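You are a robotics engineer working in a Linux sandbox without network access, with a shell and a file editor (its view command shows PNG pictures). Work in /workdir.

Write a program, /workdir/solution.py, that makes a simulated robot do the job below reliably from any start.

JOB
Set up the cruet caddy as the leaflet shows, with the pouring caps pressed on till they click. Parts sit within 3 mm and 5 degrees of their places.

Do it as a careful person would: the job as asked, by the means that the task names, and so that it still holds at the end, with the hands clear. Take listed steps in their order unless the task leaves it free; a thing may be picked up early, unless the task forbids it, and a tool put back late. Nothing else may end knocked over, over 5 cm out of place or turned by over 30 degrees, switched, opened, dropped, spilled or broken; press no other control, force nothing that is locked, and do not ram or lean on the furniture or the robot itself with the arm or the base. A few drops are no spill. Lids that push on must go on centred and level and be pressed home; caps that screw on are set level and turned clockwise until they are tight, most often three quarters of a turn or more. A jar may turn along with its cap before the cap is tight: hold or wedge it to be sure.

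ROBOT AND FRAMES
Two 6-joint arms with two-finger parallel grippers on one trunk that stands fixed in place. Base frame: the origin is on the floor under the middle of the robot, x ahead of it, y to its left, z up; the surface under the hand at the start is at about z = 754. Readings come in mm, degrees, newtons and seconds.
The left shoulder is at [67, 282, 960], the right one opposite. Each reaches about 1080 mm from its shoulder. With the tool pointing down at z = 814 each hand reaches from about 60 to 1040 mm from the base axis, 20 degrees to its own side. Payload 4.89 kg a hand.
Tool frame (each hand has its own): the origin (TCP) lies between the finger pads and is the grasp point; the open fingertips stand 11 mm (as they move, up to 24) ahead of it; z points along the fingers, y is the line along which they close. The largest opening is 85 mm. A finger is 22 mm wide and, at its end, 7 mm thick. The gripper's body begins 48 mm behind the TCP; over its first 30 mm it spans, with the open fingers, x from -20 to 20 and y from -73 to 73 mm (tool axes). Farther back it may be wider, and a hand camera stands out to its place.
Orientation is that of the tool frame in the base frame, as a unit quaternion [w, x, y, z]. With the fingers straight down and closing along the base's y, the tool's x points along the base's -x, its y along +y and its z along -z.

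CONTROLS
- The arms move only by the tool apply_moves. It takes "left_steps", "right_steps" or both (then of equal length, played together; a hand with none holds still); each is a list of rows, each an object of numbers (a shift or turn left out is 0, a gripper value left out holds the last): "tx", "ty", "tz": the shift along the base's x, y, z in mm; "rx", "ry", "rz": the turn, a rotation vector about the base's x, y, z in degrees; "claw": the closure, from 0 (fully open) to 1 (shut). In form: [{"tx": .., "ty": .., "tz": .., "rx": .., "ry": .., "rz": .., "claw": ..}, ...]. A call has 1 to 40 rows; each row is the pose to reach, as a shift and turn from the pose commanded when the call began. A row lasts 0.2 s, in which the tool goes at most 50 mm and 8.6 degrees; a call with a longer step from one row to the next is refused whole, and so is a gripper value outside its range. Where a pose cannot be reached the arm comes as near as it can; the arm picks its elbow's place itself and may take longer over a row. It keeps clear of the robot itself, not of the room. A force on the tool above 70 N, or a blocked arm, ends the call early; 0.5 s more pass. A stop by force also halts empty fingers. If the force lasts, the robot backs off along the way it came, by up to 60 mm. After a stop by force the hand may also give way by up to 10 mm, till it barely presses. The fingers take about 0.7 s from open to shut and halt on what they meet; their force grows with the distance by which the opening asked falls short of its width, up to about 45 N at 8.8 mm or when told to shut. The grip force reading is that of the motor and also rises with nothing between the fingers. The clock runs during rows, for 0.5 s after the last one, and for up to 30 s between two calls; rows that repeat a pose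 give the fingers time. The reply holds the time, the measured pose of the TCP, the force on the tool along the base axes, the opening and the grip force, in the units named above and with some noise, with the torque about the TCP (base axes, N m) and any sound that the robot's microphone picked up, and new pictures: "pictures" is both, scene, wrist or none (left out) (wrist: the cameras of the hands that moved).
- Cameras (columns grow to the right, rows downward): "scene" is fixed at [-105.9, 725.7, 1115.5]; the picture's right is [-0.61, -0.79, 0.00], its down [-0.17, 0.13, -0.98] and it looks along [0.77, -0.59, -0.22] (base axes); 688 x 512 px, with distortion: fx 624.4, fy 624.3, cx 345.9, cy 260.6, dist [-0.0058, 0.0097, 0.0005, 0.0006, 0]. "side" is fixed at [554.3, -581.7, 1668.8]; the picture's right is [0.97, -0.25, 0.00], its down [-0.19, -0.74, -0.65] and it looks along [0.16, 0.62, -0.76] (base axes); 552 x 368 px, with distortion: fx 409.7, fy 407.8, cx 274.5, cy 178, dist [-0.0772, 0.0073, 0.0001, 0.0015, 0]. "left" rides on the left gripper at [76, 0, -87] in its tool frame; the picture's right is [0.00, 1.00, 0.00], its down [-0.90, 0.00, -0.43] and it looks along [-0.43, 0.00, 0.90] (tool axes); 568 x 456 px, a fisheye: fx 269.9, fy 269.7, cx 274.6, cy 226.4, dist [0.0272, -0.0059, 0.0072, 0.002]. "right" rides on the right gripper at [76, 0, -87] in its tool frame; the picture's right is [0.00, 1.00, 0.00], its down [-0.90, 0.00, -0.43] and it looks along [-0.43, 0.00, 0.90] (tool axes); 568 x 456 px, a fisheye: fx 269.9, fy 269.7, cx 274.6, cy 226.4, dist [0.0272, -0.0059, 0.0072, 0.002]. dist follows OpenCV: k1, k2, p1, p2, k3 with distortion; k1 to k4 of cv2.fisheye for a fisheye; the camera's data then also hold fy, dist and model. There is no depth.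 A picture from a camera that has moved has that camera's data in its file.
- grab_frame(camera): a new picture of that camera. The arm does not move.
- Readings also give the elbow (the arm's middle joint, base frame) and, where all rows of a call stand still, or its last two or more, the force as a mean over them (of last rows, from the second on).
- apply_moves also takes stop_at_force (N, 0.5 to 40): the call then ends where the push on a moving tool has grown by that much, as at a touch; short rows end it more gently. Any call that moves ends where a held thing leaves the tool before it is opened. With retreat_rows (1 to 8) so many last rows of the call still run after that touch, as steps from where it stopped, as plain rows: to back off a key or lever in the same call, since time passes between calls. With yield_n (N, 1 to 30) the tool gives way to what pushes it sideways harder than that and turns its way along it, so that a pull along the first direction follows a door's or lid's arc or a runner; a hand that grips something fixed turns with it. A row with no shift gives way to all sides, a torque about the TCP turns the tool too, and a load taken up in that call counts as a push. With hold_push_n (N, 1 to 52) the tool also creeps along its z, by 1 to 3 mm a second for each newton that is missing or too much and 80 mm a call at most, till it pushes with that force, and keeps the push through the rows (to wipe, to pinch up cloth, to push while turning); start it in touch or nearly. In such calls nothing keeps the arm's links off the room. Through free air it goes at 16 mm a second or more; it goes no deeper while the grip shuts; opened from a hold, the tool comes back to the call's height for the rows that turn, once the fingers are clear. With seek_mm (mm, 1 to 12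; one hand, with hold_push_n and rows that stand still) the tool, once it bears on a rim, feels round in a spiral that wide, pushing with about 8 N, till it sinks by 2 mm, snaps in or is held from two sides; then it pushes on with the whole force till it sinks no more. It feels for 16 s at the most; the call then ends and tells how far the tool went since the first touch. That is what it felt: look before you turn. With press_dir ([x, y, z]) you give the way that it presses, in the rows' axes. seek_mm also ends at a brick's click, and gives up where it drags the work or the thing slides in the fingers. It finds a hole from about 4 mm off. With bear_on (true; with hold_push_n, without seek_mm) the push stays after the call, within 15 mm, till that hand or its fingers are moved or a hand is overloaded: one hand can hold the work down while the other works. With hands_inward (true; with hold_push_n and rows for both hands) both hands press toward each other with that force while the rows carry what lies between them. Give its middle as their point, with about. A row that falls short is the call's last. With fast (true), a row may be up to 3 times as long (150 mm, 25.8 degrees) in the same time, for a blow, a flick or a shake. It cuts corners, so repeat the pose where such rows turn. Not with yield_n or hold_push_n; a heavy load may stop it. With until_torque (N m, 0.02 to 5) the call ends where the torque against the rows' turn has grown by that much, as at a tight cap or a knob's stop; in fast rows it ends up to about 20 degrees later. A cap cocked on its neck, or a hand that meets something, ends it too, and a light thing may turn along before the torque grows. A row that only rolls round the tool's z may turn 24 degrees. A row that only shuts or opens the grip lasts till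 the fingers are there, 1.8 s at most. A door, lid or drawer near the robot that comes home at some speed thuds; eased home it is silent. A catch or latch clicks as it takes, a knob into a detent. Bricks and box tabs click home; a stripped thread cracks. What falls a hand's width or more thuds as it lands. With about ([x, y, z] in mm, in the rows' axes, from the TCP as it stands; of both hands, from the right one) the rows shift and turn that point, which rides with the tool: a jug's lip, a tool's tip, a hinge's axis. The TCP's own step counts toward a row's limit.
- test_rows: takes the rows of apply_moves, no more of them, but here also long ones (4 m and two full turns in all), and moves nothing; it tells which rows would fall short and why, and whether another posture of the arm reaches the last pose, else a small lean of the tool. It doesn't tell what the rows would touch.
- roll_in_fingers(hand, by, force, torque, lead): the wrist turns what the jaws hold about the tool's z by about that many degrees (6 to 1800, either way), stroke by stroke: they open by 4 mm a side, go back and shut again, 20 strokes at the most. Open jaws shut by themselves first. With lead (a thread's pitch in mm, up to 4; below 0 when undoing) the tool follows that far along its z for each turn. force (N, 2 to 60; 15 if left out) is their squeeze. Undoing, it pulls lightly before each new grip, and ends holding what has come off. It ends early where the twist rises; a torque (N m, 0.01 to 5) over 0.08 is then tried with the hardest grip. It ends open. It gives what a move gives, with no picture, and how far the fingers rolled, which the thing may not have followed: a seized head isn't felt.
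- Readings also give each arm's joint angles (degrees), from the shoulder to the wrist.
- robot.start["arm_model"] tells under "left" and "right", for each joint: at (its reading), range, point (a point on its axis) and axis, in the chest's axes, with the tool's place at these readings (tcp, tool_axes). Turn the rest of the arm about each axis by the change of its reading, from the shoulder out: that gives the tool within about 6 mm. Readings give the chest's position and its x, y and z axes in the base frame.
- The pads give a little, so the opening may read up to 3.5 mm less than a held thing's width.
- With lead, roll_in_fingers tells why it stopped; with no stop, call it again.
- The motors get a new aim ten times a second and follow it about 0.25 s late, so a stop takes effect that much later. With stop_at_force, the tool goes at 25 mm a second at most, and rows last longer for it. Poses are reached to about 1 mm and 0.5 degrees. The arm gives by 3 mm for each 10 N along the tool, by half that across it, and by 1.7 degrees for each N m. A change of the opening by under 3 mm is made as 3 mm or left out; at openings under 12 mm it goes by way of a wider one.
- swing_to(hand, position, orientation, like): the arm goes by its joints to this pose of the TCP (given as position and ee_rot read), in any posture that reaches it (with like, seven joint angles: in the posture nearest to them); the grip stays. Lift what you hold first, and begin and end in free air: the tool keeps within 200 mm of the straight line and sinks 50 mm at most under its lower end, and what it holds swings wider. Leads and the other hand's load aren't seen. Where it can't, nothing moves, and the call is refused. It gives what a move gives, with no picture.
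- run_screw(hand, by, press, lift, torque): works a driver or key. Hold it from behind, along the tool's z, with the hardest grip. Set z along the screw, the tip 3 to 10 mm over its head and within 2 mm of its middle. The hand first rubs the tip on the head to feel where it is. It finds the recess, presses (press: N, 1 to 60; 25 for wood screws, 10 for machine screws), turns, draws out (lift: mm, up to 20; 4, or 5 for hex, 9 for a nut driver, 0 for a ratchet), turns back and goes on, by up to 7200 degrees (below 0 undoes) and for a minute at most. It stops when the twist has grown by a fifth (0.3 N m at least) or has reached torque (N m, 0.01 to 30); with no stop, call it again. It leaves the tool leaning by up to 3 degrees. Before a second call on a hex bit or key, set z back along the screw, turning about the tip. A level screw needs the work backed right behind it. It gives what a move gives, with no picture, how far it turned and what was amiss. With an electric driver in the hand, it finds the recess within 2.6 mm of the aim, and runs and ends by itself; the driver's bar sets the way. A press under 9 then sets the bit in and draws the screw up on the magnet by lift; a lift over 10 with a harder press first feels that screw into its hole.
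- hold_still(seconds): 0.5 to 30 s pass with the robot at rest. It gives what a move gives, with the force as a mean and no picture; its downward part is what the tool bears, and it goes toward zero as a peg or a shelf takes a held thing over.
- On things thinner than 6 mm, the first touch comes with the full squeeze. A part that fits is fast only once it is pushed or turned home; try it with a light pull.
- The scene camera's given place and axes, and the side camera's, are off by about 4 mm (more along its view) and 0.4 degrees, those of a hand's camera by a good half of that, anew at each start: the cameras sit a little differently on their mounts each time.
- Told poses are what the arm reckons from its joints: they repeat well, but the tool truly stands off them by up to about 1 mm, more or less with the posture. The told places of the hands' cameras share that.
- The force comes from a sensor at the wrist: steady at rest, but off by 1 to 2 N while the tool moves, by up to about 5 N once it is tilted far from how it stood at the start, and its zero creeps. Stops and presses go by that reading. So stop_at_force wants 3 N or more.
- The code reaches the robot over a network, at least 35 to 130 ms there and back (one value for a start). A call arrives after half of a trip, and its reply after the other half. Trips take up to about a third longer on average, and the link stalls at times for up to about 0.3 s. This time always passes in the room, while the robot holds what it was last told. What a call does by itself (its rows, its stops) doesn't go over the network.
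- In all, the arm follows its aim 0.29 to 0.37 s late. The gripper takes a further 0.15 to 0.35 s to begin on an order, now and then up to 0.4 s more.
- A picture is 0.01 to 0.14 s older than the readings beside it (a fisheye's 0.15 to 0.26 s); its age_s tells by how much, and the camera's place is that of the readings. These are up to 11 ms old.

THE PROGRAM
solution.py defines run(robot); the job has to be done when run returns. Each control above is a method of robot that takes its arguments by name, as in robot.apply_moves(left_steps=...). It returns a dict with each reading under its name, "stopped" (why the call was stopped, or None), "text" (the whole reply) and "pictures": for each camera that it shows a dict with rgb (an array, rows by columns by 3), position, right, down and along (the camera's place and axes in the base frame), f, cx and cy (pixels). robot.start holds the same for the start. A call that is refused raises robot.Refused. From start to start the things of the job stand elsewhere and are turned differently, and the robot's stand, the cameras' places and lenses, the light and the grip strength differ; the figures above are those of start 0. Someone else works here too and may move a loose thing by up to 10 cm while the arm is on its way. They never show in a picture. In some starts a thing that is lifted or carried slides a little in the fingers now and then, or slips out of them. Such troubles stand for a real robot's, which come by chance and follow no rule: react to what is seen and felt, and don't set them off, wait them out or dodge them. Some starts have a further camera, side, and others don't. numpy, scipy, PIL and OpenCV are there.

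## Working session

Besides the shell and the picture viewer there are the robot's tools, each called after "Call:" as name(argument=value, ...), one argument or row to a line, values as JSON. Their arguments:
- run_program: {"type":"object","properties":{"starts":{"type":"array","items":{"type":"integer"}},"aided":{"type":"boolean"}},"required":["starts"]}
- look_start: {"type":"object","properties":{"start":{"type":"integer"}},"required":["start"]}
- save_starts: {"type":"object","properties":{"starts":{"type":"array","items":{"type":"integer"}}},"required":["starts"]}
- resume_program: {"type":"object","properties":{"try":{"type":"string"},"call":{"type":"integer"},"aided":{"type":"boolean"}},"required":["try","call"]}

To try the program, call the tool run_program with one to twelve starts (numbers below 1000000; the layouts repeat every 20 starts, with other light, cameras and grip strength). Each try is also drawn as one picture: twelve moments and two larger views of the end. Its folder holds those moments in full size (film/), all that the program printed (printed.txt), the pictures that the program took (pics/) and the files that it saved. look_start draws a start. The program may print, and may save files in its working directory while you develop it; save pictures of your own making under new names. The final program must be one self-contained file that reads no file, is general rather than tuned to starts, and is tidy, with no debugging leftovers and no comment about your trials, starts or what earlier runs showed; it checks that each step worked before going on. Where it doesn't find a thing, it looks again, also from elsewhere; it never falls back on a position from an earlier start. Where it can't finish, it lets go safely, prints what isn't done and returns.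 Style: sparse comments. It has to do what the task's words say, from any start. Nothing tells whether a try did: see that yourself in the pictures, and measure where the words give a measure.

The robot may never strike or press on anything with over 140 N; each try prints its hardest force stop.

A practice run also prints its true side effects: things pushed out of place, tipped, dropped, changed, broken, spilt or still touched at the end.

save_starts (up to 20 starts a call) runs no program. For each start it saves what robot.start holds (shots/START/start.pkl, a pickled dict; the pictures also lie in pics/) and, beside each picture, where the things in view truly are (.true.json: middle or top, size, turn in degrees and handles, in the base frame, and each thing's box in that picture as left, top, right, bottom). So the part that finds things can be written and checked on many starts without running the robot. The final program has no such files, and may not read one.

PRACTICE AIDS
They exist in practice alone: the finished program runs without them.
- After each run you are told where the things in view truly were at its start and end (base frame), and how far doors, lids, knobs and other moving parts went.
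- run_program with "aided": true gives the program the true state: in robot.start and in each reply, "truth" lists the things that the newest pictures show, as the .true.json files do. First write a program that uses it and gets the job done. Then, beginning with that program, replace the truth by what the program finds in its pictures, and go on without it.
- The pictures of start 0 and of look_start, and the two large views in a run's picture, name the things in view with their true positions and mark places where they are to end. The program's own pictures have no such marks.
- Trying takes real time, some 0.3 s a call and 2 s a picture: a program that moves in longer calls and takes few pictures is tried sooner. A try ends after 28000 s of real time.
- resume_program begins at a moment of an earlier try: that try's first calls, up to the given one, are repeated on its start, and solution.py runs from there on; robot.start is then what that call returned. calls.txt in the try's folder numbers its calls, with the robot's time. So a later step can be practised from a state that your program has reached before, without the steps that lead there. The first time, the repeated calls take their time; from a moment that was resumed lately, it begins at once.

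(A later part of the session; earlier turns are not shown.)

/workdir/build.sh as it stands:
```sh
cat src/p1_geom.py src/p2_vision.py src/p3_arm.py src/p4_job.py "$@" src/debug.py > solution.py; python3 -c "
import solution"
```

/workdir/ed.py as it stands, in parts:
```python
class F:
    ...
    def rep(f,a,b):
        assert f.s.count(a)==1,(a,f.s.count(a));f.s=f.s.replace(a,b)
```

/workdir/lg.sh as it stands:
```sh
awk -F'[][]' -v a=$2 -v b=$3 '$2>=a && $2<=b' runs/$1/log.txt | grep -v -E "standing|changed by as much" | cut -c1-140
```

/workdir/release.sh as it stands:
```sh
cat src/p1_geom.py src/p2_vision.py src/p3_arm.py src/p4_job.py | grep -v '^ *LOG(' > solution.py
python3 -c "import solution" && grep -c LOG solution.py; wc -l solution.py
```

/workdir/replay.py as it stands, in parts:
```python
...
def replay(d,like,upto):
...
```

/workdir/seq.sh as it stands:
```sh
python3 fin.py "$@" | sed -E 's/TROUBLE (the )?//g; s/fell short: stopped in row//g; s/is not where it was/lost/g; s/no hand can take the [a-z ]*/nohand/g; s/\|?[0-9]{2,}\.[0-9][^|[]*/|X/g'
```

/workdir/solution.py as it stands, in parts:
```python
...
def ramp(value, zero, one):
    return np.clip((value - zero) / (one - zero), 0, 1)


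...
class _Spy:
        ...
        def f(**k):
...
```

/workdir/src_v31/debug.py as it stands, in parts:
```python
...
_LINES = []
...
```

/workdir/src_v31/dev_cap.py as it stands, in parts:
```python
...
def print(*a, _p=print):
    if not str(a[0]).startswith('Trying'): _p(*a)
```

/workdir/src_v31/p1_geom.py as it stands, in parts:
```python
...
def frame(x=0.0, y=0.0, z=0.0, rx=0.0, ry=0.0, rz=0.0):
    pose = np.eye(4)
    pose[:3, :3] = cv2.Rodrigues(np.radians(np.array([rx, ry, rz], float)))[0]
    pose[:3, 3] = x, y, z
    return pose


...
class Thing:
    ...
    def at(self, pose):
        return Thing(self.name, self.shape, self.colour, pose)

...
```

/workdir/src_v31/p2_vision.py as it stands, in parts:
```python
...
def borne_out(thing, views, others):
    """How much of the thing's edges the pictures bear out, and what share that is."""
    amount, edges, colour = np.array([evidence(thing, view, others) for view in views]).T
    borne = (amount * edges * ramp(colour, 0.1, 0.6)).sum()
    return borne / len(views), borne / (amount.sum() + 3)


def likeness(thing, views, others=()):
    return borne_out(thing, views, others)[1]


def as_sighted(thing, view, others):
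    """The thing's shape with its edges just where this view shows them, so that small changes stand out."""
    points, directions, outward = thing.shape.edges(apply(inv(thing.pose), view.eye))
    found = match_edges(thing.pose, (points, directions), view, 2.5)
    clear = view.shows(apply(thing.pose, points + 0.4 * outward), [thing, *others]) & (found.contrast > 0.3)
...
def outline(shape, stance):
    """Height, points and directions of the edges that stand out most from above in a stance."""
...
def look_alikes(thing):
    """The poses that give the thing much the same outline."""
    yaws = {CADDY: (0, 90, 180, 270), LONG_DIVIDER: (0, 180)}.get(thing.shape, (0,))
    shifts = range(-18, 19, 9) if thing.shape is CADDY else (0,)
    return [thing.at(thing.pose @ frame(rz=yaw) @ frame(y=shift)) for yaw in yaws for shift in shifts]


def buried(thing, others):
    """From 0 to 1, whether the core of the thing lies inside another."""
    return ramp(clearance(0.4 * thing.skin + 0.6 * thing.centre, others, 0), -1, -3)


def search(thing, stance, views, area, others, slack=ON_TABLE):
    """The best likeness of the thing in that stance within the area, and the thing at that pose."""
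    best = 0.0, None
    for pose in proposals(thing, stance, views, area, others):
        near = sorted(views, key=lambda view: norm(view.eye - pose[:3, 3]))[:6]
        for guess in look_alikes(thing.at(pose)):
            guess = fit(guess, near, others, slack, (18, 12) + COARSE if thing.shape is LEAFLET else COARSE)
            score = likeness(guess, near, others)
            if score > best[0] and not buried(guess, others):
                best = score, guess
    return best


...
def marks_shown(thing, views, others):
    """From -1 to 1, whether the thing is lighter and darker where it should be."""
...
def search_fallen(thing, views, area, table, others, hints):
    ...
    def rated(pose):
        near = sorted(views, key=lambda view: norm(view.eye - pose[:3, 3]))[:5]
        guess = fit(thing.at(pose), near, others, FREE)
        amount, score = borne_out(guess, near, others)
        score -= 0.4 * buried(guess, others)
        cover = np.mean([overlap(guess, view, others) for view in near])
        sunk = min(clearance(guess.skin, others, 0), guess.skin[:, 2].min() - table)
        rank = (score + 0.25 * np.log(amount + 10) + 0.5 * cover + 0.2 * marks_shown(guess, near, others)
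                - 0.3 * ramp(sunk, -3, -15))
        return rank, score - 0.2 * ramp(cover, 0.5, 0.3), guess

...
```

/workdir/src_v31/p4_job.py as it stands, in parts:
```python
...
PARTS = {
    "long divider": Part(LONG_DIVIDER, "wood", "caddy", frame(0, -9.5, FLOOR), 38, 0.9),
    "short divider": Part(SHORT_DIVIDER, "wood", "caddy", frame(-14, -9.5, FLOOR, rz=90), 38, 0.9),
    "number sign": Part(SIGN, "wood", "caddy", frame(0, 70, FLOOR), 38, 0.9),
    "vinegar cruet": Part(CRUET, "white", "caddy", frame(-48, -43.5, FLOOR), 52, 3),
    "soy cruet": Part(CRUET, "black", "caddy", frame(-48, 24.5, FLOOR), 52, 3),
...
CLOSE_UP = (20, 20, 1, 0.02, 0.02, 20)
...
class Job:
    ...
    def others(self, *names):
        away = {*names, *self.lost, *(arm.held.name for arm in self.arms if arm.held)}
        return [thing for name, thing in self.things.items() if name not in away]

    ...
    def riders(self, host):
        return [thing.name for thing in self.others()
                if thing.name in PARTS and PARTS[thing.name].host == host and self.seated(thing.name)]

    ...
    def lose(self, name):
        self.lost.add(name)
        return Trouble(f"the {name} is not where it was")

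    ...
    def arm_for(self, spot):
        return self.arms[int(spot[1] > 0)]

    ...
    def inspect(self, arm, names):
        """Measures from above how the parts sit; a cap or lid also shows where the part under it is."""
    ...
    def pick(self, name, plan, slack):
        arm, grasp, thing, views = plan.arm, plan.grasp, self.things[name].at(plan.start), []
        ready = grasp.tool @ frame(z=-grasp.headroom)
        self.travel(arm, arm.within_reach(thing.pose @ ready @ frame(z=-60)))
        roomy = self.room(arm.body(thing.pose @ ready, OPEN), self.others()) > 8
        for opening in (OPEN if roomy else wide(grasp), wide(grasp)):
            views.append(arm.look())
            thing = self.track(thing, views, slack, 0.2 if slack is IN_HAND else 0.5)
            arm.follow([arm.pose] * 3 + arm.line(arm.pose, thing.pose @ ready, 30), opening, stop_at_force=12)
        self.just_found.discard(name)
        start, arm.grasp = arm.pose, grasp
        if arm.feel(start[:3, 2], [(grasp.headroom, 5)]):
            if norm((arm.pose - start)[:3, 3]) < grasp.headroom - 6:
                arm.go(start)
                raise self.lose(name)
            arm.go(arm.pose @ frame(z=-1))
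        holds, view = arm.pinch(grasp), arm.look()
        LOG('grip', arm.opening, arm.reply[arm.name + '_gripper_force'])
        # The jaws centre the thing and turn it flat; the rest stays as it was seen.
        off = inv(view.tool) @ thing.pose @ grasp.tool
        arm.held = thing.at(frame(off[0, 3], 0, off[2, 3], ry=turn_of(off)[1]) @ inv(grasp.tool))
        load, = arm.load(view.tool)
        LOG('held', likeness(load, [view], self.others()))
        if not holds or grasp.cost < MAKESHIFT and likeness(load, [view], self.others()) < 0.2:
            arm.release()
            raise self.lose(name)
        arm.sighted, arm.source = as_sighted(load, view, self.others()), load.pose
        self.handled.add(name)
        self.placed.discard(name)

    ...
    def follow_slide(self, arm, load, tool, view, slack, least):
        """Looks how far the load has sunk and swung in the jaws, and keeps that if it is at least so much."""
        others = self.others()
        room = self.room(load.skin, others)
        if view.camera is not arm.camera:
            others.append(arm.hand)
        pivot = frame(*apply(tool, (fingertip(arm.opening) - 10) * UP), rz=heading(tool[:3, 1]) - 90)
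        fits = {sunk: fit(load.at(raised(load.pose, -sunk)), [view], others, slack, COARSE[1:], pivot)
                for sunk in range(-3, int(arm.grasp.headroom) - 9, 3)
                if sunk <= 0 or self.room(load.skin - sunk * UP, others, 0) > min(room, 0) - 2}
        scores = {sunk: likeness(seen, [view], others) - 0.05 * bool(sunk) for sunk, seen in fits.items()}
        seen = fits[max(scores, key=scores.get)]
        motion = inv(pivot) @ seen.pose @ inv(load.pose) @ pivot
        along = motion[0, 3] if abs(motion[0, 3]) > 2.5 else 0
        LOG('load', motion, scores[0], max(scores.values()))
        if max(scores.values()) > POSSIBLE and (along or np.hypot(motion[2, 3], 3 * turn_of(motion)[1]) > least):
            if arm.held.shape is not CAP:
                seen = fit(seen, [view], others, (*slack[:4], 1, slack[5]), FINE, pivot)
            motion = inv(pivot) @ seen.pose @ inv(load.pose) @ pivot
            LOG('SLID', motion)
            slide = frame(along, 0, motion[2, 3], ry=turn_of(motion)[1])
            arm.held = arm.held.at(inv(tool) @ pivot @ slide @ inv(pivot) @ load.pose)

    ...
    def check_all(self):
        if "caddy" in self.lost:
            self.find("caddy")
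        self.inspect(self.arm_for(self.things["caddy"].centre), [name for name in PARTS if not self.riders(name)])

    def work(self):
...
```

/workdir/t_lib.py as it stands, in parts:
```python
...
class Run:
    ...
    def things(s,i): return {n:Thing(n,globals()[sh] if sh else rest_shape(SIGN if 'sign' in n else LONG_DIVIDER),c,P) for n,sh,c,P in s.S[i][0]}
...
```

```bash
cd /workdir && grep -h "height" runs/032_*/log.txt runs/030_start18[346]/log.txt | grep -E "divider|sign" | cut -c1-80; python3 - <<'E'
from ed import F
with F('p2_vision.py') as f:
    f.rep('''def likeness(thing, views, others=()):
    return borne_out(thing, views, others)[1]
''','''def likeness(thing, views, others=()):
    return borne_out(thing, views, others)[1]


def merit(amount, share):
    """Ranks guesses so that a sliver that happens to match counts for less than a whole outline."""
    return share + 0.25 * np.log(amount + 10)
''')
    f.rep('''    best = 0.0, None
    for pose in proposals''','''    best = -np.inf, 0.0, None
    for pose in proposals''')
    f.rep('''            score = likeness(guess, near, others)
            if score > best[0] and not buried(guess, others):
                best = score, guess
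    return best
''','''            amount, score = borne_out(guess, near, others)
            if score and not buried(guess, others):
                best = max(best, (merit(amount, score), score, guess), key=first)
    return best[1:]
''')
    f.rep('''        rank = (score + 0.25 * np.log(amount + 10) + 0.5 * cover + 0.2 * marks_shown(guess, near, others)
                - 0.3 * ramp(sunk, -3, -15))
''','''        rank = merit(amount, score) + 0.5 * cover + 0.2 * marks_shown(guess, near, others) - 0.3 * ramp(sunk, -3, -15)
''')
with F('p4_job.py') as f:
    f.rep("abs(motion[0, 3]) > 2.5","abs(motion[0, 3]) > 4")
    f.rep('''        self.just_found.discard(name)
        start, arm.grasp''','''        scores = [likeness(guess, views, self.others(name)) for guess in look_alikes(thing)]
        if slack is CLOSE_UP and name not in self.just_found and max(scores) > scores[0]:
            raise self.lose(name)
        self.just_found.discard(name)
        start, arm.grasp''')
    f.rep('''        self.inspect(self.arm_for(self.things["caddy"].centre), [name for name in PARTS if not self.riders(name)])
''','''        on_top = [name for name in PARTS if name != "long divider" and not self.riders(name)]
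        self.inspect(self.arm_for(self.things["caddy"].centre), on_top)
''')
E
sh release.sh; python3 lint.py; awk 'length>120' solution.py; python3 replay.py 031_start191 032_start191 44 | grep -v "pic " | cut -c1-150
```

```text
[62] height long divider 0.88 (0.70 0.57 0.56 0.48 0.47)
[90] height short divider 0.95 (0.73 0.69 0.58 0.52 0.47)
[120] height number sign 0.91 (0.63 0.55 0.48 0.44 0.42)
[325] height long divider 0.91 (0.65 0.51 0.39 0.45 0.48)
[325] height short divider 0.95 (0.79 0.75 0.57 0.49 0.42)
[325] height number sign 0.91 (0.64 0.49 0.46 0.46 0.51)
[62] height long divider 0.88 (0.53 0.61 0.42 0.46 0.46)
[90] height short divider 0.95 (0.66 0.65 0.48 0.43 0.29)
[120] height number sign 0.90 (0.52 0.47 0.41 0.40 0.43)
[330] height long divider 0.90 (0.62 0.67 0.51 0.48 0.52)
[330] height short divider 0.93 (0.75 0.66 0.61 0.37 0.45)
[330] height number sign 0.94 (0.55 0.60 0.58 0.54 0.49)
[62] height long divider 0.90 (0.76 0.60 0.54 0.54 0.38)
[91] height short divider 0.96 (0.67 0.62 0.48 0.52 0.51)
[119] height number sign 0.94 (0.55 0.42 0.47 0.53 0.46)
[599] height long divider 0.93 (0.73 0.67 0.58 0.47 0.46)
[599] height short divider 0.95 (0.65 0.59 0.46 0.42 0.41)
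[599] height number sign 0.94 (0.67 0.55 0.51 0.49 0.46)
[62] height long divider 0.92 (0.73 0.67 0.54 0.52 0.47)
[90] height short divider 0.95 (0.76 0.66 0.58 0.43 0.49)
[119] height number sign 0.92 (0.60 0.58 0.51 0.44 0.44)
[530] height long divider 0.89 (0.84 0.67 0.55 0.46 0.50)
[530] height short divider 0.94 (0.74 0.59 0.55 0.49 0.41)
[530] height number sign 0.98 (0.60 0.46 0.37 0.38 0.42)
[64] height long divider 0.90 (0.48 0.55 0.45 0.35 0.39)
[92] height short divider 0.95 (0.47 0.42 0.50 0.43 0.30)
[119] height number sign 0.91 (0.46 0.48 0.39 0.49 0.46)
[447] height long divider 0.89 (0.55 0.62 0.49 0.43 0.40)
[447] height short divider 0.94 (0.51 0.54 0.61 0.43 0.43)
[447] height number sign 0.88 (0.62 0.50 0.42 0.44 0.47)
0
1845 solution.py
end runs/031_start191/pics/047_left.png
[0] caddy 0.90 <534.47 109.77 742.29 | 0.00 0.00 -25.78>
[0] calib left <-0.99 -0.55 1.24 | -0.22 0.19 0.11> 1.00 <536.64 110.24 743.12 | 0.00 -0.02 -25.88> 0.93
[0] calib right <0.05 1.56 0.57 | -0.12 0.08 0.10> 1.00 <536.65 109.75 742.49 | 0.04 -0.04 -25.86> 0.91
[0] standing long divider 0.89 <592.87 398.84 751.16 | -0.00 0.00 -62.30>
[0] standing number sign 0.90 <742.08 386.98 751.29 | -0.00 -0.00 78.27>
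[0] standing short divider 0.91 <518.77 359.90 750.81 | -0.00 -0.00 117.65>
[0] standing vinegar cruet 0.92 <774.91 123.79 743.22 | 0.00 -0.00 -0.00>
[0] standing soy cruet 0.79 <740.85 -31.09 742.88 | 0.00 -0.00 -0.00>
[0] standing wipes carton 0.88 <465.62 -366.41 742.63 | -0.00 -0.00 38.63>
[0] standing chilli pot 0.83 <462.71 -246.93 742.48 | -0.00 -0.00 176.71>
[0] standing pot lid 0.95 <615.37 -51.25 743.07 | 0.00 -0.00 171.85>
[0] standing blue cap 0.93 <893.35 -75.91 742.76 | 0.00 0.00 0.00>
[0] standing red cap 0.94 <522.85 -143.92 742.78 | 0.00 0.00 0.00>
[0] == long divider 38 ((10.50 left 6 0.00 0.05))
```

```bash
cd /workdir && cat > t_flip2.py <<'E'
import replay as R
from replay import *
old=Job.get_to_know_the_table
def new(s,aside):
    old(s,aside);t=s.things['long divider'];s.things['long divider']=t.at(t.pose@frame(rz=180))
Job.get_to_know_the_table=new
replay('031_start197','032_start197',51);print('\n'.join(R._LINES[-7:]))
E
python3 t_flip2.py | cut -c1-150
```

```text
Trying again: the long divider is not where it was
end runs/031_start197/pics/055_left.png
[0] standing red cap 0.92 <772.51 37.65 756.06 | 0.00 0.00 0.00>
[0] == long divider 38 ((11.37 left 6 0.00 0.02))
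[0] pic 47 left <5.59 0.18 0.33 | -0.26 -0.32 179.93>
[0] track long divider <0.17 0.24 -0.44 | -0.00 -0.00 -0.04> 0.94
[0] pic 50 left <5.06 0.33 -0.60 | -0.28 -0.32 179.89>
[0] track long divider <-0.04 0.11 -0.33 | -0.00 0.00 0.02> 0.94
[0] TROUBLE the long divider is not where it was
```

```bash
cd /workdir && sh build.sh
```

```text
(no output)
```

Call:
run_program(
  starts=[199,200,201,202,203,204,205,206,207,208,209,210],
  aided=true,
)

```text
start 199: the program ran to its end; ended at 766 s after 328 calls; force stops 0; side effects: none; picture: runs/033_start199/film.png
truly, at the start (base frame, mm): cruet caddy middle [570.0, 41.0, 765.0], turned 171.0 degrees; long divider middle [616.0, 287.0, 776.0], turned -67.0 degrees; short divider middle [539.0, 254.0, 776.0], turned -67.0 degrees; number sign middle [749.0, 303.0, 820.0], turned -92.0 degrees; soy cruet middle [775.0, 149.0, 792.0], turned -98.0 degrees; vinegar cruet middle [646.0, -219.0, 792.0], turned 75.0 degrees; chilli pot middle [480.0, -296.0, 772.0], turned -107.0 degrees; chilli pot lid middle [707.0, -115.0, 757.0], turned 158.0 degrees; wipes carton middle [828.0, -237.0, 780.0], turned -165.0 degrees; pouring cap middle [714.0, 38.0, 755.0], turned 105.0 degrees; pouring cap middle [564.0, -181.0, 755.0], turned 19.0 degrees; divider rest middle [577.0, 270.0, 753.0], turned -67.0 degrees; sign rest middle [749.0, 303.0, 753.0], turned -92.0 degrees
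truly, at the end (base frame, mm): cruet caddy middle [570.0, 41.0, 765.0], turned 171.0 degrees; long divider middle [572.0, 51.0, 776.0], turned 171.0 degrees; short divider middle [585.0, 49.0, 776.0], turned -99.0 degrees; number sign middle [560.0, -28.0, 820.0], turned 171.0 degrees; soy cruet middle [615.0, 11.0, 800.0], turned 178.0 degrees; vinegar cruet middle [624.0, 77.0, 800.0], turned 112.0 degrees; chilli pot middle [543.0, 90.0, 780.0], turned 171.0 degrees; chilli pot lid middle [544.0, 90.0, 818.0], turned 171.0 degrees; wipes carton middle [533.0, 23.0, 788.0], turned 171.0 degrees; pouring cap middle [615.0, 11.0, 853.0], turned 6.0 degrees; pouring cap middle [624.0, 77.0, 853.0], turned 41.0 degrees; divider rest middle [578.0, 271.0, 753.0], turned -67.0 degrees
The caddy is set up.

start 200: the program ran to its end; ended at 946 s after 371 calls; force stops 0; side effects: none; picture: runs/033_start200/film.png
truly, at the start (base frame, mm): cruet caddy middle [622.0, 186.0, 777.0], turned 62.0 degrees; long divider middle [647.0, 460.0, 788.0], turned -84.0 degrees; short divider middle [563.0, 451.0, 788.0], turned -84.0 degrees; number sign middle [767.0, 474.0, 832.0], turned -71.0 degrees; soy cruet middle [846.0, 209.0, 804.0], turned -68.0 degrees; vinegar cruet middle [747.0, 11.0, 804.0], turned -30.0 degrees; chilli pot middle [971.0, -257.0, 784.0], turned 49.0 degrees; chilli pot lid middle [867.0, 57.0, 768.0], turned 9.0 degrees; wipes carton middle [708.0, -252.0, 791.0], turned -101.0 degrees; pouring cap middle [565.0, -111.0, 767.0], turned -179.0 degrees; pouring cap middle [736.0, -88.0, 767.0], turned -58.0 degrees; divider rest middle [605.0, 455.0, 765.0], turned -84.0 degrees; sign rest middle [767.0, 474.0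, 765.0], turned -71.0 degrees
truly, at the end (base frame, mm): cruet caddy middle [622.0, 187.0, 777.0], turned 62.0 degrees; long divider middle [631.0, 182.0, 788.0], turned 62.0 degrees; short divider middle [625.0, 170.0, 788.0], turned 152.0 degrees; number sign middle [560.0, 219.0, 832.0], turned 62.0 degrees; soy cruet middle [579.0, 156.0, 812.0], turned -96.0 degrees; vinegar cruet middle [637.0, 124.0, 812.0], turned -28.0 degrees; chilli pot middle [677.0, 196.0, 792.0], turned -118.0 degrees; chilli pot lid middle [676.0, 197.0, 829.0], turned 62.0 degrees; wipes carton middle [617.0, 228.0, 799.0], turned 62.0 degrees; pouring cap middle [579.0, 156.0, 865.0], turned -177.0 degrees; pouring cap middle [637.0, 124.0, 865.0], turned -41.0 degrees; divider rest middle [605.0, 455.0, 765.0], turned -84.0 degrees
Trying again: the chilli pot is not where it was
The caddy is set up.

start 201: the program ran to its end; ended at 784 s after 335 calls; force stops 0; side effects: none; picture: runs/033_start201/film.png
truly, at the start (base frame, mm): cruet caddy middle [618.0, 56.0, 767.0], turned -115.0 degrees; long divider middle [737.0, 297.0, 778.0], turned -115.0 degrees; short divider middle [661.0, 332.0, 778.0], turned -115.0 degrees; number sign middle [894.0, 279.0, 822.0], turned -106.0 degrees; soy cruet middle [756.0, -121.0, 794.0], turned -124.0 degrees; vinegar cruet middle [590.0, -149.0, 794.0], turned -18.0 degrees; chilli pot middle [831.0, -2.0, 774.0], turned -41.0 degrees; chilli pot lid middle [748.0, -392.0, 759.0], turned -163.0 degrees; wipes carton middle [909.0, -315.0, 782.0], turned 32.0 degrees; pouring cap middle [600.0, -248.0, 757.0], turned -121.0 degrees; pouring cap middle [737.0, -236.0, 757.0], turned -59.0 degrees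; divider rest middle [699.0, 314.0, 755.0], turned -115.0 degrees
truly, at the end (base frame, mm): cruet caddy middle [618.0, 56.0, 767.0], turned -115.0 degrees; long divider middle [609.0, 60.0, 778.0], turned -115.0 degrees; short divider middle [615.0, 73.0, 778.0], turned 155.0 degrees; number sign middle [681.0, 26.0, 823.0], turned -115.0 degrees; soy cruet middle [660.0, 90.0, 802.0], turned -164.0 degrees; vinegar cruet middle [599.0, 118.0, 802.0], turned 2.0 degrees; chilli pot middle [563.0, 44.0, 782.0], turned 65.0 degrees; chilli pot lid middle [564.0, 45.0, 820.0], turned -116.0 degrees; wipes carton middle [626.0, 15.0, 790.0], turned 65.0 degrees; pouring cap middle [660.0, 90.0, 855.0], turned -131.0 degrees; pouring cap middle [599.0, 118.0, 855.0], turned -24.0 degrees
The caddy is set up.

start 202: the program ran to its end; ended at 824 s after 343 calls; force stops 0; side effects: none; picture: runs/033_start202/film.png
truly, at the start (base frame, mm): cruet caddy middle [619.0, 149.0, 763.0], turned -3.0 degrees; long divider middle [648.0, 359.0, 774.0], turned -111.0 degrees; short divider middle [570.0, 389.0, 774.0], turned -111.0 degrees; number sign middle [763.0, 420.0, 818.0], turned -75.0 degrees; soy cruet middle [473.0, -238.0, 790.0], turned -166.0 degrees; vinegar cruet middle [440.0, 55.0, 790.0], turned 166.0 degrees; chilli pot middle [847.0, -2.0, 770.0], turned -10.0 degrees; chilli pot lid middle [709.0, -348.0, 754.0], turned 43.0 degrees; wipes carton middle [755.0, -178.0, 777.0], turned 89.0 degrees; pouring cap middle [976.0, -189.0, 753.0], turned 122.0 degrees; pouring cap middle [618.0, -56.0, 753.0], turned 157.0 degrees; divider rest middle [609.0, 374.0, 751.0], turned -111.0 degrees; sign rest middle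 [763.0, 420.0, 751.0], turned -75.0 degrees
truly, at the end (base frame, mm): cruet caddy middle [619.0, 149.0, 763.0], turned -3.0 degrees; long divider middle [619.0, 139.0, 774.0], turned -3.0 degrees; short divider middle [605.0, 140.0, 774.0], turned 87.0 degrees; number sign middle [623.0, 219.0, 818.0], turned -3.0 degrees; soy cruet middle [572.0, 176.0, 798.0], turned -78.0 degrees; vinegar cruet middle [569.0, 108.0, 798.0], turned -180.0 degrees; chilli pot middle [651.0, 103.0, 778.0], turned 177.0 degrees; chilli pot lid middle [650.0, 103.0, 815.0], turned 177.0 degrees; wipes carton middle [654.0, 171.0, 785.0], turned 177.0 degrees; pouring cap middle [572.0, 176.0, 851.0], turned 133.0 degrees; pouring cap middle [569.0, 108.0, 851.0], turned 168.0 degrees; divider rest middle [609.0, 374.0, 751.0], turned -111.0 degrees
The caddy is set up.

start 203: the program ran to its end; ended at 763 s after 329 calls; force stops 0; side effects: none; picture: runs/033_start203/film.png
truly, at the start (base frame, mm): cruet caddy middle [529.0, 5.0, 766.0], turned -71.0 degrees; long divider middle [539.0, 306.0, 777.0], turned -71.0 degrees; short divider middle [460.0, 279.0, 777.0], turned -71.0 degrees; number sign middle [720.0, 402.0, 821.0], turned -89.0 degrees; soy cruet middle [648.0, -153.0, 793.0], turned -81.0 degrees; vinegar cruet middle [720.0, -187.0, 793.0], turned -174.0 degrees; chilli pot middle [718.0, -399.0, 773.0], turned -49.0 degrees; chilli pot lid middle [840.0, -220.0, 758.0], turned -109.0 degrees; wipes carton middle [809.0, -106.0, 781.0], turned 171.0 degrees; pouring cap middle [636.0, -307.0, 756.0], turned -78.0 degrees; pouring cap middle [783.0, 39.0, 756.0], turned -87.0 degrees; divider rest middle [499.0, 292.0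, 754.0], turned -71.0 degrees; sign rest middle [720.0, 402.0, 754.0], turned -89.0 degrees; leaflet middle [994.0, 24.0, 876.0], turned -86.0 degrees
truly, at the end (base frame, mm): cruet caddy middle [529.0, 5.0, 766.0], turned -71.0 degrees; long divider middle [520.0, 2.0, 777.0], turned -71.0 degrees; short divider middle [515.0, 15.0, 777.0], turned -161.0 degrees; number sign middle [595.0, 28.0, 821.0], turned 109.0 degrees; soy cruet middle [536.0, 59.0, 801.0], turned -77.0 degrees; vinegar cruet middle [471.0, 36.0, 801.0], turned -155.0 degrees; chilli pot middle [499.0, -42.0, 781.0], turned -71.0 degrees; chilli pot lid middle [499.0, -41.0, 819.0], turned -70.0 degrees; wipes carton middle [562.0, -19.0, 789.0], turned 109.0 degrees; pouring cap middle [536.0, 59.0, 854.0], turned -57.0 degrees; pouring cap middle [471.0, 36.0, 854.0], turned -99.0 degrees; divider rest middle [499.0, 292.0, 754.0], turned -71.0 degrees
The caddy is set up.

start 204: the program ran to its end; ended at 773 s after 328 calls; force stops 0; side effects: none; picture: runs/033_start204/film.png
truly, at the start (base frame, mm): cruet caddy middle [492.0, 70.0, 773.0], turned -117.0 degrees; long divider middle [711.0, 446.0, 784.0], turned -97.0 degrees; short divider middle [627.0, 456.0, 784.0], turned -97.0 degrees; number sign middle [834.0, 295.0, 828.0], turned -127.0 degrees; soy cruet middle [790.0, 175.0, 800.0], turned 91.0 degrees; vinegar cruet middle [792.0, -92.0, 800.0], turned 95.0 degrees; chilli pot middle [860.0, -17.0, 780.0], turned -179.0 degrees; chilli pot lid middle [818.0, -294.0, 764.0], turned 79.0 degrees; wipes carton middle [682.0, -239.0, 787.0], turned 148.0 degrees; pouring cap middle [655.0, 249.0, 763.0], turned 114.0 degrees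; pouring cap middle [517.0, -243.0, 763.0], turned 95.0 degrees; divider rest middle [669.0, 451.0, 761.0], turned -97.0 degrees; sign rest middle [834.0, 295.0, 761.0], turned -127.0 degrees
truly, at the end (base frame, mm): cruet caddy middle [492.0, 70.0, 773.0], turned -117.0 degrees; long divider middle [484.0, 74.0, 784.0], turned -117.0 degrees; short divider middle [490.0, 87.0, 784.0], turned 153.0 degrees; number sign middle [555.0, 37.0, 828.0], turned -117.0 degrees; soy cruet middle [535.0, 101.0, 808.0], turned 80.0 degrees; vinegar cruet middle [476.0, 131.0, 808.0], turned 127.0 degrees; chilli pot middle [437.0, 60.0, 788.0], turned -117.0 degrees; chilli pot lid middle [437.0, 59.0, 825.0], turned 64.0 degrees; wipes carton middle [499.0, 28.0, 795.0], turned 64.0 degrees; pouring cap middle [535.0, 101.0, 861.0], turned 87.0 degrees; pouring cap middle [476.0, 131.0, 861.0], turned 113.0 degrees; divider rest middle [669.0, 451.0, 761.0], turned -97.0 degrees
The caddy is set up.

start 205: the program ran to its end; ended at 4439 s after 1985 calls; force stops 0; side effects: none; picture: runs/033_start205/film.png
truly, at the start (base frame, mm): cruet caddy middle [618.0, 66.0, 765.0], turned 85.0 degrees; long divider middle [787.0, 296.0, 776.0], turned -105.0 degrees; short divider middle [706.0, 318.0, 776.0], turned -105.0 degrees; number sign middle [899.0, 246.0, 820.0], turned -99.0 degrees; soy cruet middle [846.0, 123.0, 792.0], turned 28.0 degrees; vinegar cruet middle [791.0, -186.0, 792.0], turned -82.0 degrees; chilli pot middle [844.0, -17.0, 772.0], turned 63.0 degrees; chilli pot lid middle [667.0, -317.0, 757.0], turned -153.0 degrees; wipes carton middle [603.0, -142.0, 780.0], turned -47.0 degrees; pouring cap middle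 [733.0, -108.0, 755.0], turned -113.0 degrees; pouring cap middle [1069.0, -248.0, 755.0], turned 102.0 degrees; divider rest middle [746.0, 307.0, 753.0], turned -105.0 degrees; sign rest middle [899.0, 246.0, 753.0], turned -99.0 degrees
truly, at the end (base frame, mm): cruet caddy middle [587.0, 71.0, 765.0], turned 83.0 degrees; long divider middle [578.0, 70.0, 773.0], turned 83.0 degrees; short divider middle [706.0, 318.0, 776.0], turned 75.0 degrees; number sign middle [899.0, 246.0, 820.0], turned -99.0 degrees; soy cruet middle [846.0, 123.0, 792.0], turned 28.0 degrees; vinegar cruet middle [791.0, -186.0, 792.0], turned -82.0 degrees; chilli pot middle [844.0, -17.0, 772.0], turned 63.0 degrees; chilli pot lid middle [667.0, -317.0, 757.0], turned -153.0 degrees; wipes carton middle [603.0, -142.0, 780.0], turned -47.0 degrees; pouring cap middle [733.0, -108.0, 755.0], turned -113.0 degrees; pouring cap middle [1069.0, -248.0, 755.0], turned 102.0 degrees
Trying again: the short divider does not go in
Trying again: the short divider does not go in
Trying again: the short divider does not go in
Trying again: the left arm fell short: stopped in row 9 (left hand): the held thing left the tool; the commanded pose is now the measured one
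Trying again: the short divider does not go in
Trying again: the short divider does not go in
Trying again: the short divider does not go in
Trying again: the short divider does not go in
Trying again: the short divider does not go in
Trying again: the short divider does not go in
Trying again: the short divider does not go in
Trying again: the short divider does not go in
Trying again: the short divider does not go in
Trying again: the short divider does not go in
Not done: short divider, number sign, vinegar cruet, soy cruet, blue cap, red cap, chilli pot, wipes carton, pot lid

start 206: the program ran to its end; ended at 922 s after 396 calls; force stops 0; side effects: none; picture: runs/033_start206/film.png
truly, at the start (base frame, mm): cruet caddy middle [585.0, 10.0, 768.0], turned -3.0 degrees; long divider middle [639.0, 339.0, 779.0], turned -58.0 degrees; short divider middle [567.0, 295.0, 779.0], turned -58.0 degrees; number sign middle [799.0, 357.0, 823.0], turned -57.0 degrees; soy cruet middle [744.0, -64.0, 795.0], turned -101.0 degrees; vinegar cruet middle [987.0, -213.0, 795.0], turned 158.0 degrees; chilli pot middle [777.0, -316.0, 775.0], turned -64.0 degrees; chilli pot lid middle [635.0, -281.0, 760.0], turned -166.0 degrees; wipes carton middle [623.0, -398.0, 783.0], turned -127.0 degrees; pouring cap middle [842.0, -5.0, 758.0], turned -74.0 degrees; pouring cap middle [777.0, 31.0, 758.0], turned 166.0 degrees; divider rest middle [603.0, 317.0, 756.0], turned -58.0 degrees; sign rest middle [799.0, 357.0, 756.0], turned -57.0 degrees
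truly, at the end (base frame, mm): cruet caddy middle [585.0, 10.0, 768.0], turned -3.0 degrees; long divider middle [584.0, 1.0, 779.0], turned -3.0 degrees; short divider middle [570.0, 2.0, 779.0], turned -93.0 degrees; number sign middle [588.0, 80.0, 823.0], turned -3.0 degrees; soy cruet middle [537.0, 36.0, 803.0], turned -28.0 degrees; vinegar cruet middle [534.0, -30.0, 803.0], turned 171.0 degrees; chilli pot middle [616.0, -36.0, 783.0], turned -3.0 degrees; chilli pot lid middle [616.0, -35.0, 821.0], turned 177.0 degrees; wipes carton middle [620.0, 33.0, 791.0], turned -3.0 degrees; pouring cap middle [537.0, 36.0, 856.0], turned -32.0 degrees; pouring cap middle [534.0, -30.0, 856.0], turned 160.0 degrees; divider rest middle [603.0, 318.0, 756.0], turned -58.0 degrees
The caddy is set up.

start 207: the program ran to its end; ended at 847 s after 365 calls; force stops 0; side effects: none; picture: runs/033_start207/film.png
truly, at the start (base frame, mm): cruet caddy middle [589.0, 194.0, 763.0], turned 166.0 degrees; long divider middle [674.0, 448.0, 774.0], turned -116.0 degrees; short divider middle [599.0, 485.0, 774.0], turned -116.0 degrees; number sign middle [836.0, 380.0, 818.0], turned -92.0 degrees; soy cruet middle [875.0, 135.0, 790.0], turned -126.0 degrees; vinegar cruet middle [834.0, -241.0, 790.0], turned -51.0 degrees; chilli pot middle [640.0, -65.0, 770.0], turned -70.0 degrees; chilli pot lid middle [927.0, -85.0, 755.0], turned 106.0 degrees; wipes carton middle [1040.0, -178.0, 778.0], turned -140.0 degrees; pouring cap middle [792.0, 114.0, 753.0], turned -128.0 degrees; pouring cap middle [668.0, 50.0, 753.0], turned 127.0 degrees; divider rest middle [637.0, 467.0, 751.0], turned -116.0 degrees; sign rest middle [836.0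, 380.0, 751.0], turned -92.0 degrees
truly, at the end (base frame, mm): cruet caddy middle [589.0, 194.0, 763.0], turned 166.0 degrees; long divider middle [591.0, 203.0, 774.0], turned 166.0 degrees; short divider middle [605.0, 200.0, 774.0], turned -104.0 degrees; number sign middle [572.0, 126.0, 818.0], turned 166.0 degrees; soy cruet middle [630.0, 159.0, 798.0], turned 145.0 degrees; vinegar cruet middle [645.0, 225.0, 798.0], turned -21.0 degrees; chilli pot middle [566.0, 245.0, 778.0], turned -14.0 degrees; chilli pot lid middle [566.0, 244.0, 816.0], turned 167.0 degrees; wipes carton middle [550.0, 178.0, 786.0], turned 167.0 degrees; pouring cap middle [630.0, 159.0, 851.0], turned -67.0 degrees; pouring cap middle [645.0, 225.0, 851.0], turned 39.0 degrees; divider rest middle [637.0, 467.0, 751.0], turned -116.0 degrees
The caddy is set up.

start 208: the program ran to its end; ended at 762 s after 327 calls; force stops 0; side effects: none; picture: runs/033_start208/film.png
truly, at the start (base frame, mm): cruet caddy middle [568.0, 67.0, 780.0], turned 96.0 degrees; long divider middle [670.0, 303.0, 791.0], turned -81.0 degrees; short divider middle [587.0, 289.0, 791.0], turned -81.0 degrees; number sign middle [784.0, 223.0, 835.0], turned -67.0 degrees; soy cruet middle [806.0, -84.0, 807.0], turned 143.0 degrees; vinegar cruet middle [616.0, -306.0, 807.0], turned -80.0 degrees; chilli pot middle [606.0, -131.0, 787.0], turned 126.0 degrees; chilli pot lid middle [524.0, -384.0, 771.0], turned -137.0 degrees; wipes carton middle [728.0, -279.0, 794.0], turned -78.0 degrees; pouring cap middle [777.0, -371.0, 770.0], turned -103.0 degrees; pouring cap middle [696.0, -183.0, 770.0], turned 161.0 degrees; divider rest middle [629.0, 296.0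, 768.0], turned -81.0 degrees; sign rest middle [784.0, 223.0, 768.0], turned -67.0 degrees; leaflet middle [968.0, 86.0, 889.0], turned -90.0 degrees
truly, at the end (base frame, mm): cruet caddy middle [568.0, 67.0, 780.0], turned 96.0 degrees; long divider middle [578.0, 68.0, 791.0], turned 96.0 degrees; short divider middle [579.0, 54.0, 791.0], turned 6.0 degrees; number sign middle [499.0, 60.0, 835.0], turned -84.0 degrees; soy cruet middle [549.0, 16.0, 815.0], turned 130.0 degrees; vinegar cruet middle [616.0, 24.0, 815.0], turned -43.0 degrees; chilli pot middle [609.0, 106.0, 795.0], turned 96.0 degrees; chilli pot lid middle [608.0, 106.0, 832.0], turned -84.0 degrees; wipes carton middle [541.0, 99.0, 802.0], turned 96.0 degrees; pouring cap middle [549.0, 16.0, 868.0], turned -45.0 degrees; pouring cap middle [616.0, 24.0, 868.0], turned -117.0 degrees
The caddy is set up.

start 209: the program ran to its end; ended at 791 s after 331 calls; force stops 0; side effects: none; picture: runs/033_start209/film.png
truly, at the start (base frame, mm): cruet caddy middle [730.0, 64.0, 766.0], turned -33.0 degrees; long divider middle [670.0, 313.0, 777.0], turned -87.0 degrees; short divider middle [586.0, 308.0, 777.0], turned -87.0 degrees; number sign middle [806.0, 326.0, 821.0], turned -73.0 degrees; soy cruet middle [607.0, -287.0, 793.0], turned 89.0 degrees; vinegar cruet middle [619.0, -466.0, 793.0], turned -40.0 degrees; chilli pot middle [544.0, -140.0, 773.0], turned -95.0 degrees; chilli pot lid middle [816.0, -152.0, 757.0], turned 128.0 degrees; wipes carton middle [818.0, -329.0, 780.0], turned 58.0 degrees; pouring cap middle [682.0, -163.0, 756.0], turned 151.0 degrees; pouring cap middle [489.0, 51.0, 756.0], turned 43.0 degrees; divider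 rest middle [628.0, 311.0, 754.0], turned -87.0 degrees; sign rest middle [806.0, 326.0, 754.0], turned -73.0 degrees
truly, at the end (base frame, mm): cruet caddy middle [729.0, 64.0, 766.0], turned -33.0 degrees; long divider middle [724.0, 56.0, 777.0], turned -33.0 degrees; short divider middle [712.0, 63.0, 777.0], turned 57.0 degrees; number sign middle [768.0, 122.0, 821.0], turned -33.0 degrees; soy cruet middle [704.0, 110.0, 801.0], turned 147.0 degrees; vinegar cruet middle [665.0, 53.0, 801.0], turned 2.0 degrees; chilli pot middle [734.0, 8.0, 781.0], turned -33.0 degrees; chilli pot lid middle [733.0, 8.0, 818.0], turned 147.0 degrees; wipes carton middle [770.0, 66.0, 788.0], turned 147.0 degrees; pouring cap middle [704.0, 110.0, 854.0], turned 163.0 degrees; pouring cap middle [665.0, 53.0, 854.0], turned 55.0 degrees; divider rest middle [628.0, 311.0, 754.0], turned -87.0 degrees
The caddy is set up.

start 210: the program ran to its end; ended at 1384 s after 580 calls; force stops 0; side effects: none; picture: runs/033_start210/film.png
truly, at the start (base frame, mm): cruet caddy middle [806.0, 84.0, 773.0], turned -9.0 degrees; long divider middle [681.0, 356.0, 784.0], turned -89.0 degrees; short divider middle [597.0, 356.0, 784.0], turned -89.0 degrees; number sign middle [897.0, 453.0, 828.0], turned -87.0 degrees; soy cruet middle [791.0, -321.0, 800.0], turned -115.0 degrees; vinegar cruet middle [682.0, -141.0, 800.0], turned 73.0 degrees; chilli pot middle [746.0, -58.0, 780.0], turned -20.0 degrees; chilli pot lid middle [585.0, -46.0, 764.0], turned 138.0 degrees; wipes carton middle [840.0, -90.0, 787.0], turned -118.0 degrees; pouring cap middle [477.0, -141.0, 763.0], turned -132.0 degrees; pouring cap middle [660.0, 150.0,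 763.0], turned -95.0 degrees; divider rest middle [639.0, 356.0, 761.0], turned -89.0 degrees
truly, at the end (base frame, mm): cruet caddy middle [806.0, 84.0, 773.0], turned -9.0 degrees; long divider middle [805.0, 74.0, 784.0], turned -9.0 degrees; short divider middle [791.0, 77.0, 784.0], turned 81.0 degrees; number sign middle [818.0, 153.0, 828.0], turned 171.0 degrees; soy cruet middle [762.0, 115.0, 808.0], turned -34.0 degrees; vinegar cruet middle [751.0, 49.0, 808.0], turned -79.0 degrees; chilli pot middle [832.0, 35.0, 788.0], turned -9.0 degrees; chilli pot lid middle [832.0, 35.0, 825.0], turned 171.0 degrees; wipes carton middle [844.0, 102.0, 795.0], turned -9.0 degrees; pouring cap middle [762.0, 115.0, 861.0], turned -37.0 degrees; pouring cap middle [751.0, 49.0, 861.0], turned -105.0 degrees; divider rest middle [639.0, 356.0, 761.0], turned -89.0 degrees
Trying again: the left arm fell short: stopped in row 6 (left hand): the held thing left the tool; the commanded pose is now the measured one
Trying again: the left arm fell short: stopped in row 6 (left hand): the held thing left the tool; the commanded pose is now the measured one
Trying again: the short divider does not go in
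Trying again: the left arm fell short: stopped in row 23 (left hand): the held thing left the tool; the commanded pose is now the measured one
Trying again: the right arm fell short: stopped in row 5 (right hand): the held thing left the tool; the commanded pose is now the measured one
The caddy is set up.
```

```bash
cd /workdir && sh lg.sh 033_start205 0 100 | grep -v "lowered 3[0-9]" | head -48; sh seq.sh runs/033_start210
```

```text
[20] caddy 0.93 <617.29 65.76 742.09 | 0.00 -0.00 84.48>
[26] calib left <-1.17 0.36 -2.28 | -0.11 -0.01 -0.17> 1.00 <619.20 65.72 742.08 | -0.03 -0.03 84.52> 0.92
[33] calib right <-1.98 0.49 -1.31 | -0.16 -0.17 -0.02> 1.00 <619.36 65.96 742.63 | -0.05 -0.07 84.56> 0.89
[33] == long divider 38 ((11.29 left 6 0.00 0.08))
[36] track long divider <0.35 0.21 -0.33 | 0.00 0.00 -0.06> 0.96
[38] track long divider <-0.63 0.03 -1.25 | 0.00 0.00 0.01> 0.96
[42] grip 6.00 20.40
[42] held 0.86
[46] track caddy <-0.12 0.25 -0.48 | -0.00 -0.00 -0.03> 0.93
[46] aside 7
[48] load <-0.23 -0.01 -5.63 | 0.00 1.23 0.00> 0.82 0.82
[48] SLID <-0.25 -0.03 -5.67 | 0.00 1.19 0.00>
[51] track caddy <-0.40 -0.09 -0.53 | -0.00 0.00 0.01> 0.93
[55] lowered 26.16 <-0.47 0.57 26.16 | 0.02 0.09 0.35>
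[57] lowered 19.55 <0.25 -0.00 19.55 | 0.11 0.01 0.34>
[59] lowered 15.56 <-0.87 -0.21 15.56 | 0.10 0.17 0.51>
[61] lowered 16.07 <-0.83 -0.90 16.07 | 0.09 0.33 0.51>
[63] lowered 15.55 <-0.52 0.73 15.55 | 0.11 0.01 0.34>
[65] lowered 16.25 <-0.08 -0.34 16.25 | 0.11 -0.15 0.34>
[67] lowered 16.07 <-1.23 -0.94 16.07 | 0.09 0.33 0.51>
[69] lowered 15.55 <-1.35 0.68 15.55 | 0.03 -0.07 0.35>
[71] lowered 15.55 <0.22 -0.71 15.55 | 0.11 0.01 0.34>
[73] lowered 15.35 <0.51 0.43 15.35 | 0.11 0.01 0.34>
[75] lowered 15.66 <-2.60 0.03 15.66 | 0.10 0.17 0.34>
[77] lowered 15.76 <-0.32 -1.76 15.76 | 0.10 0.17 0.51>
[79] lowered 15.35 <-0.45 1.04 15.35 | 0.11 0.01 0.34>
[81] lowered 15.25 <0.77 -0.16 15.25 | 0.11 0.01 0.51>
[83] lowered 15.66 <-2.23 -0.64 15.66 | 0.10 0.17 0.42>
[85] lowered 15.76 <-2.43 0.35 15.76 | 0.10 0.17 0.34>
[87] lowered 16.06 <-1.45 -1.47 16.06 | 0.10 0.17 0.51>
[89] lowered 15.45 <-1.27 0.89 15.45 | 0.03 -0.07 0.18>
[91] lowered 15.96 <0.32 -1.46 15.96 | 0.02 0.09 0.26>
[93] lowered 15.35 <0.34 0.85 15.35 | 0.03 -0.07 0.02>
[95] lowered 15.35 <0.91 -0.91 15.35 | 0.03 -0.07 0.35>
[97] lowered 15.45 <0.96 0.60 15.45 | 0.03 -0.07 0.26>
033_start210 0.8|0.4|1.1|0.9|0.8|1.1|1.1|1.1 [580] cpu |X
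     lon. sho{[72] left arm  6 (left hand): th}<0.96 1><0.97 1> sho{[94] left arm  6 (left hand): th}<0.97 1><0.96 1> shos..........................................{[214] short divider does not go in}{[216] left arm  23 (left hand): }<0.88 91><0.87 90> shoH.. num. vin{[322] right arm  5 (right hand):}<0.90 89><0.85 90> vinR. vin. soy. blu. red. chi. wipR. wips. pot.
```

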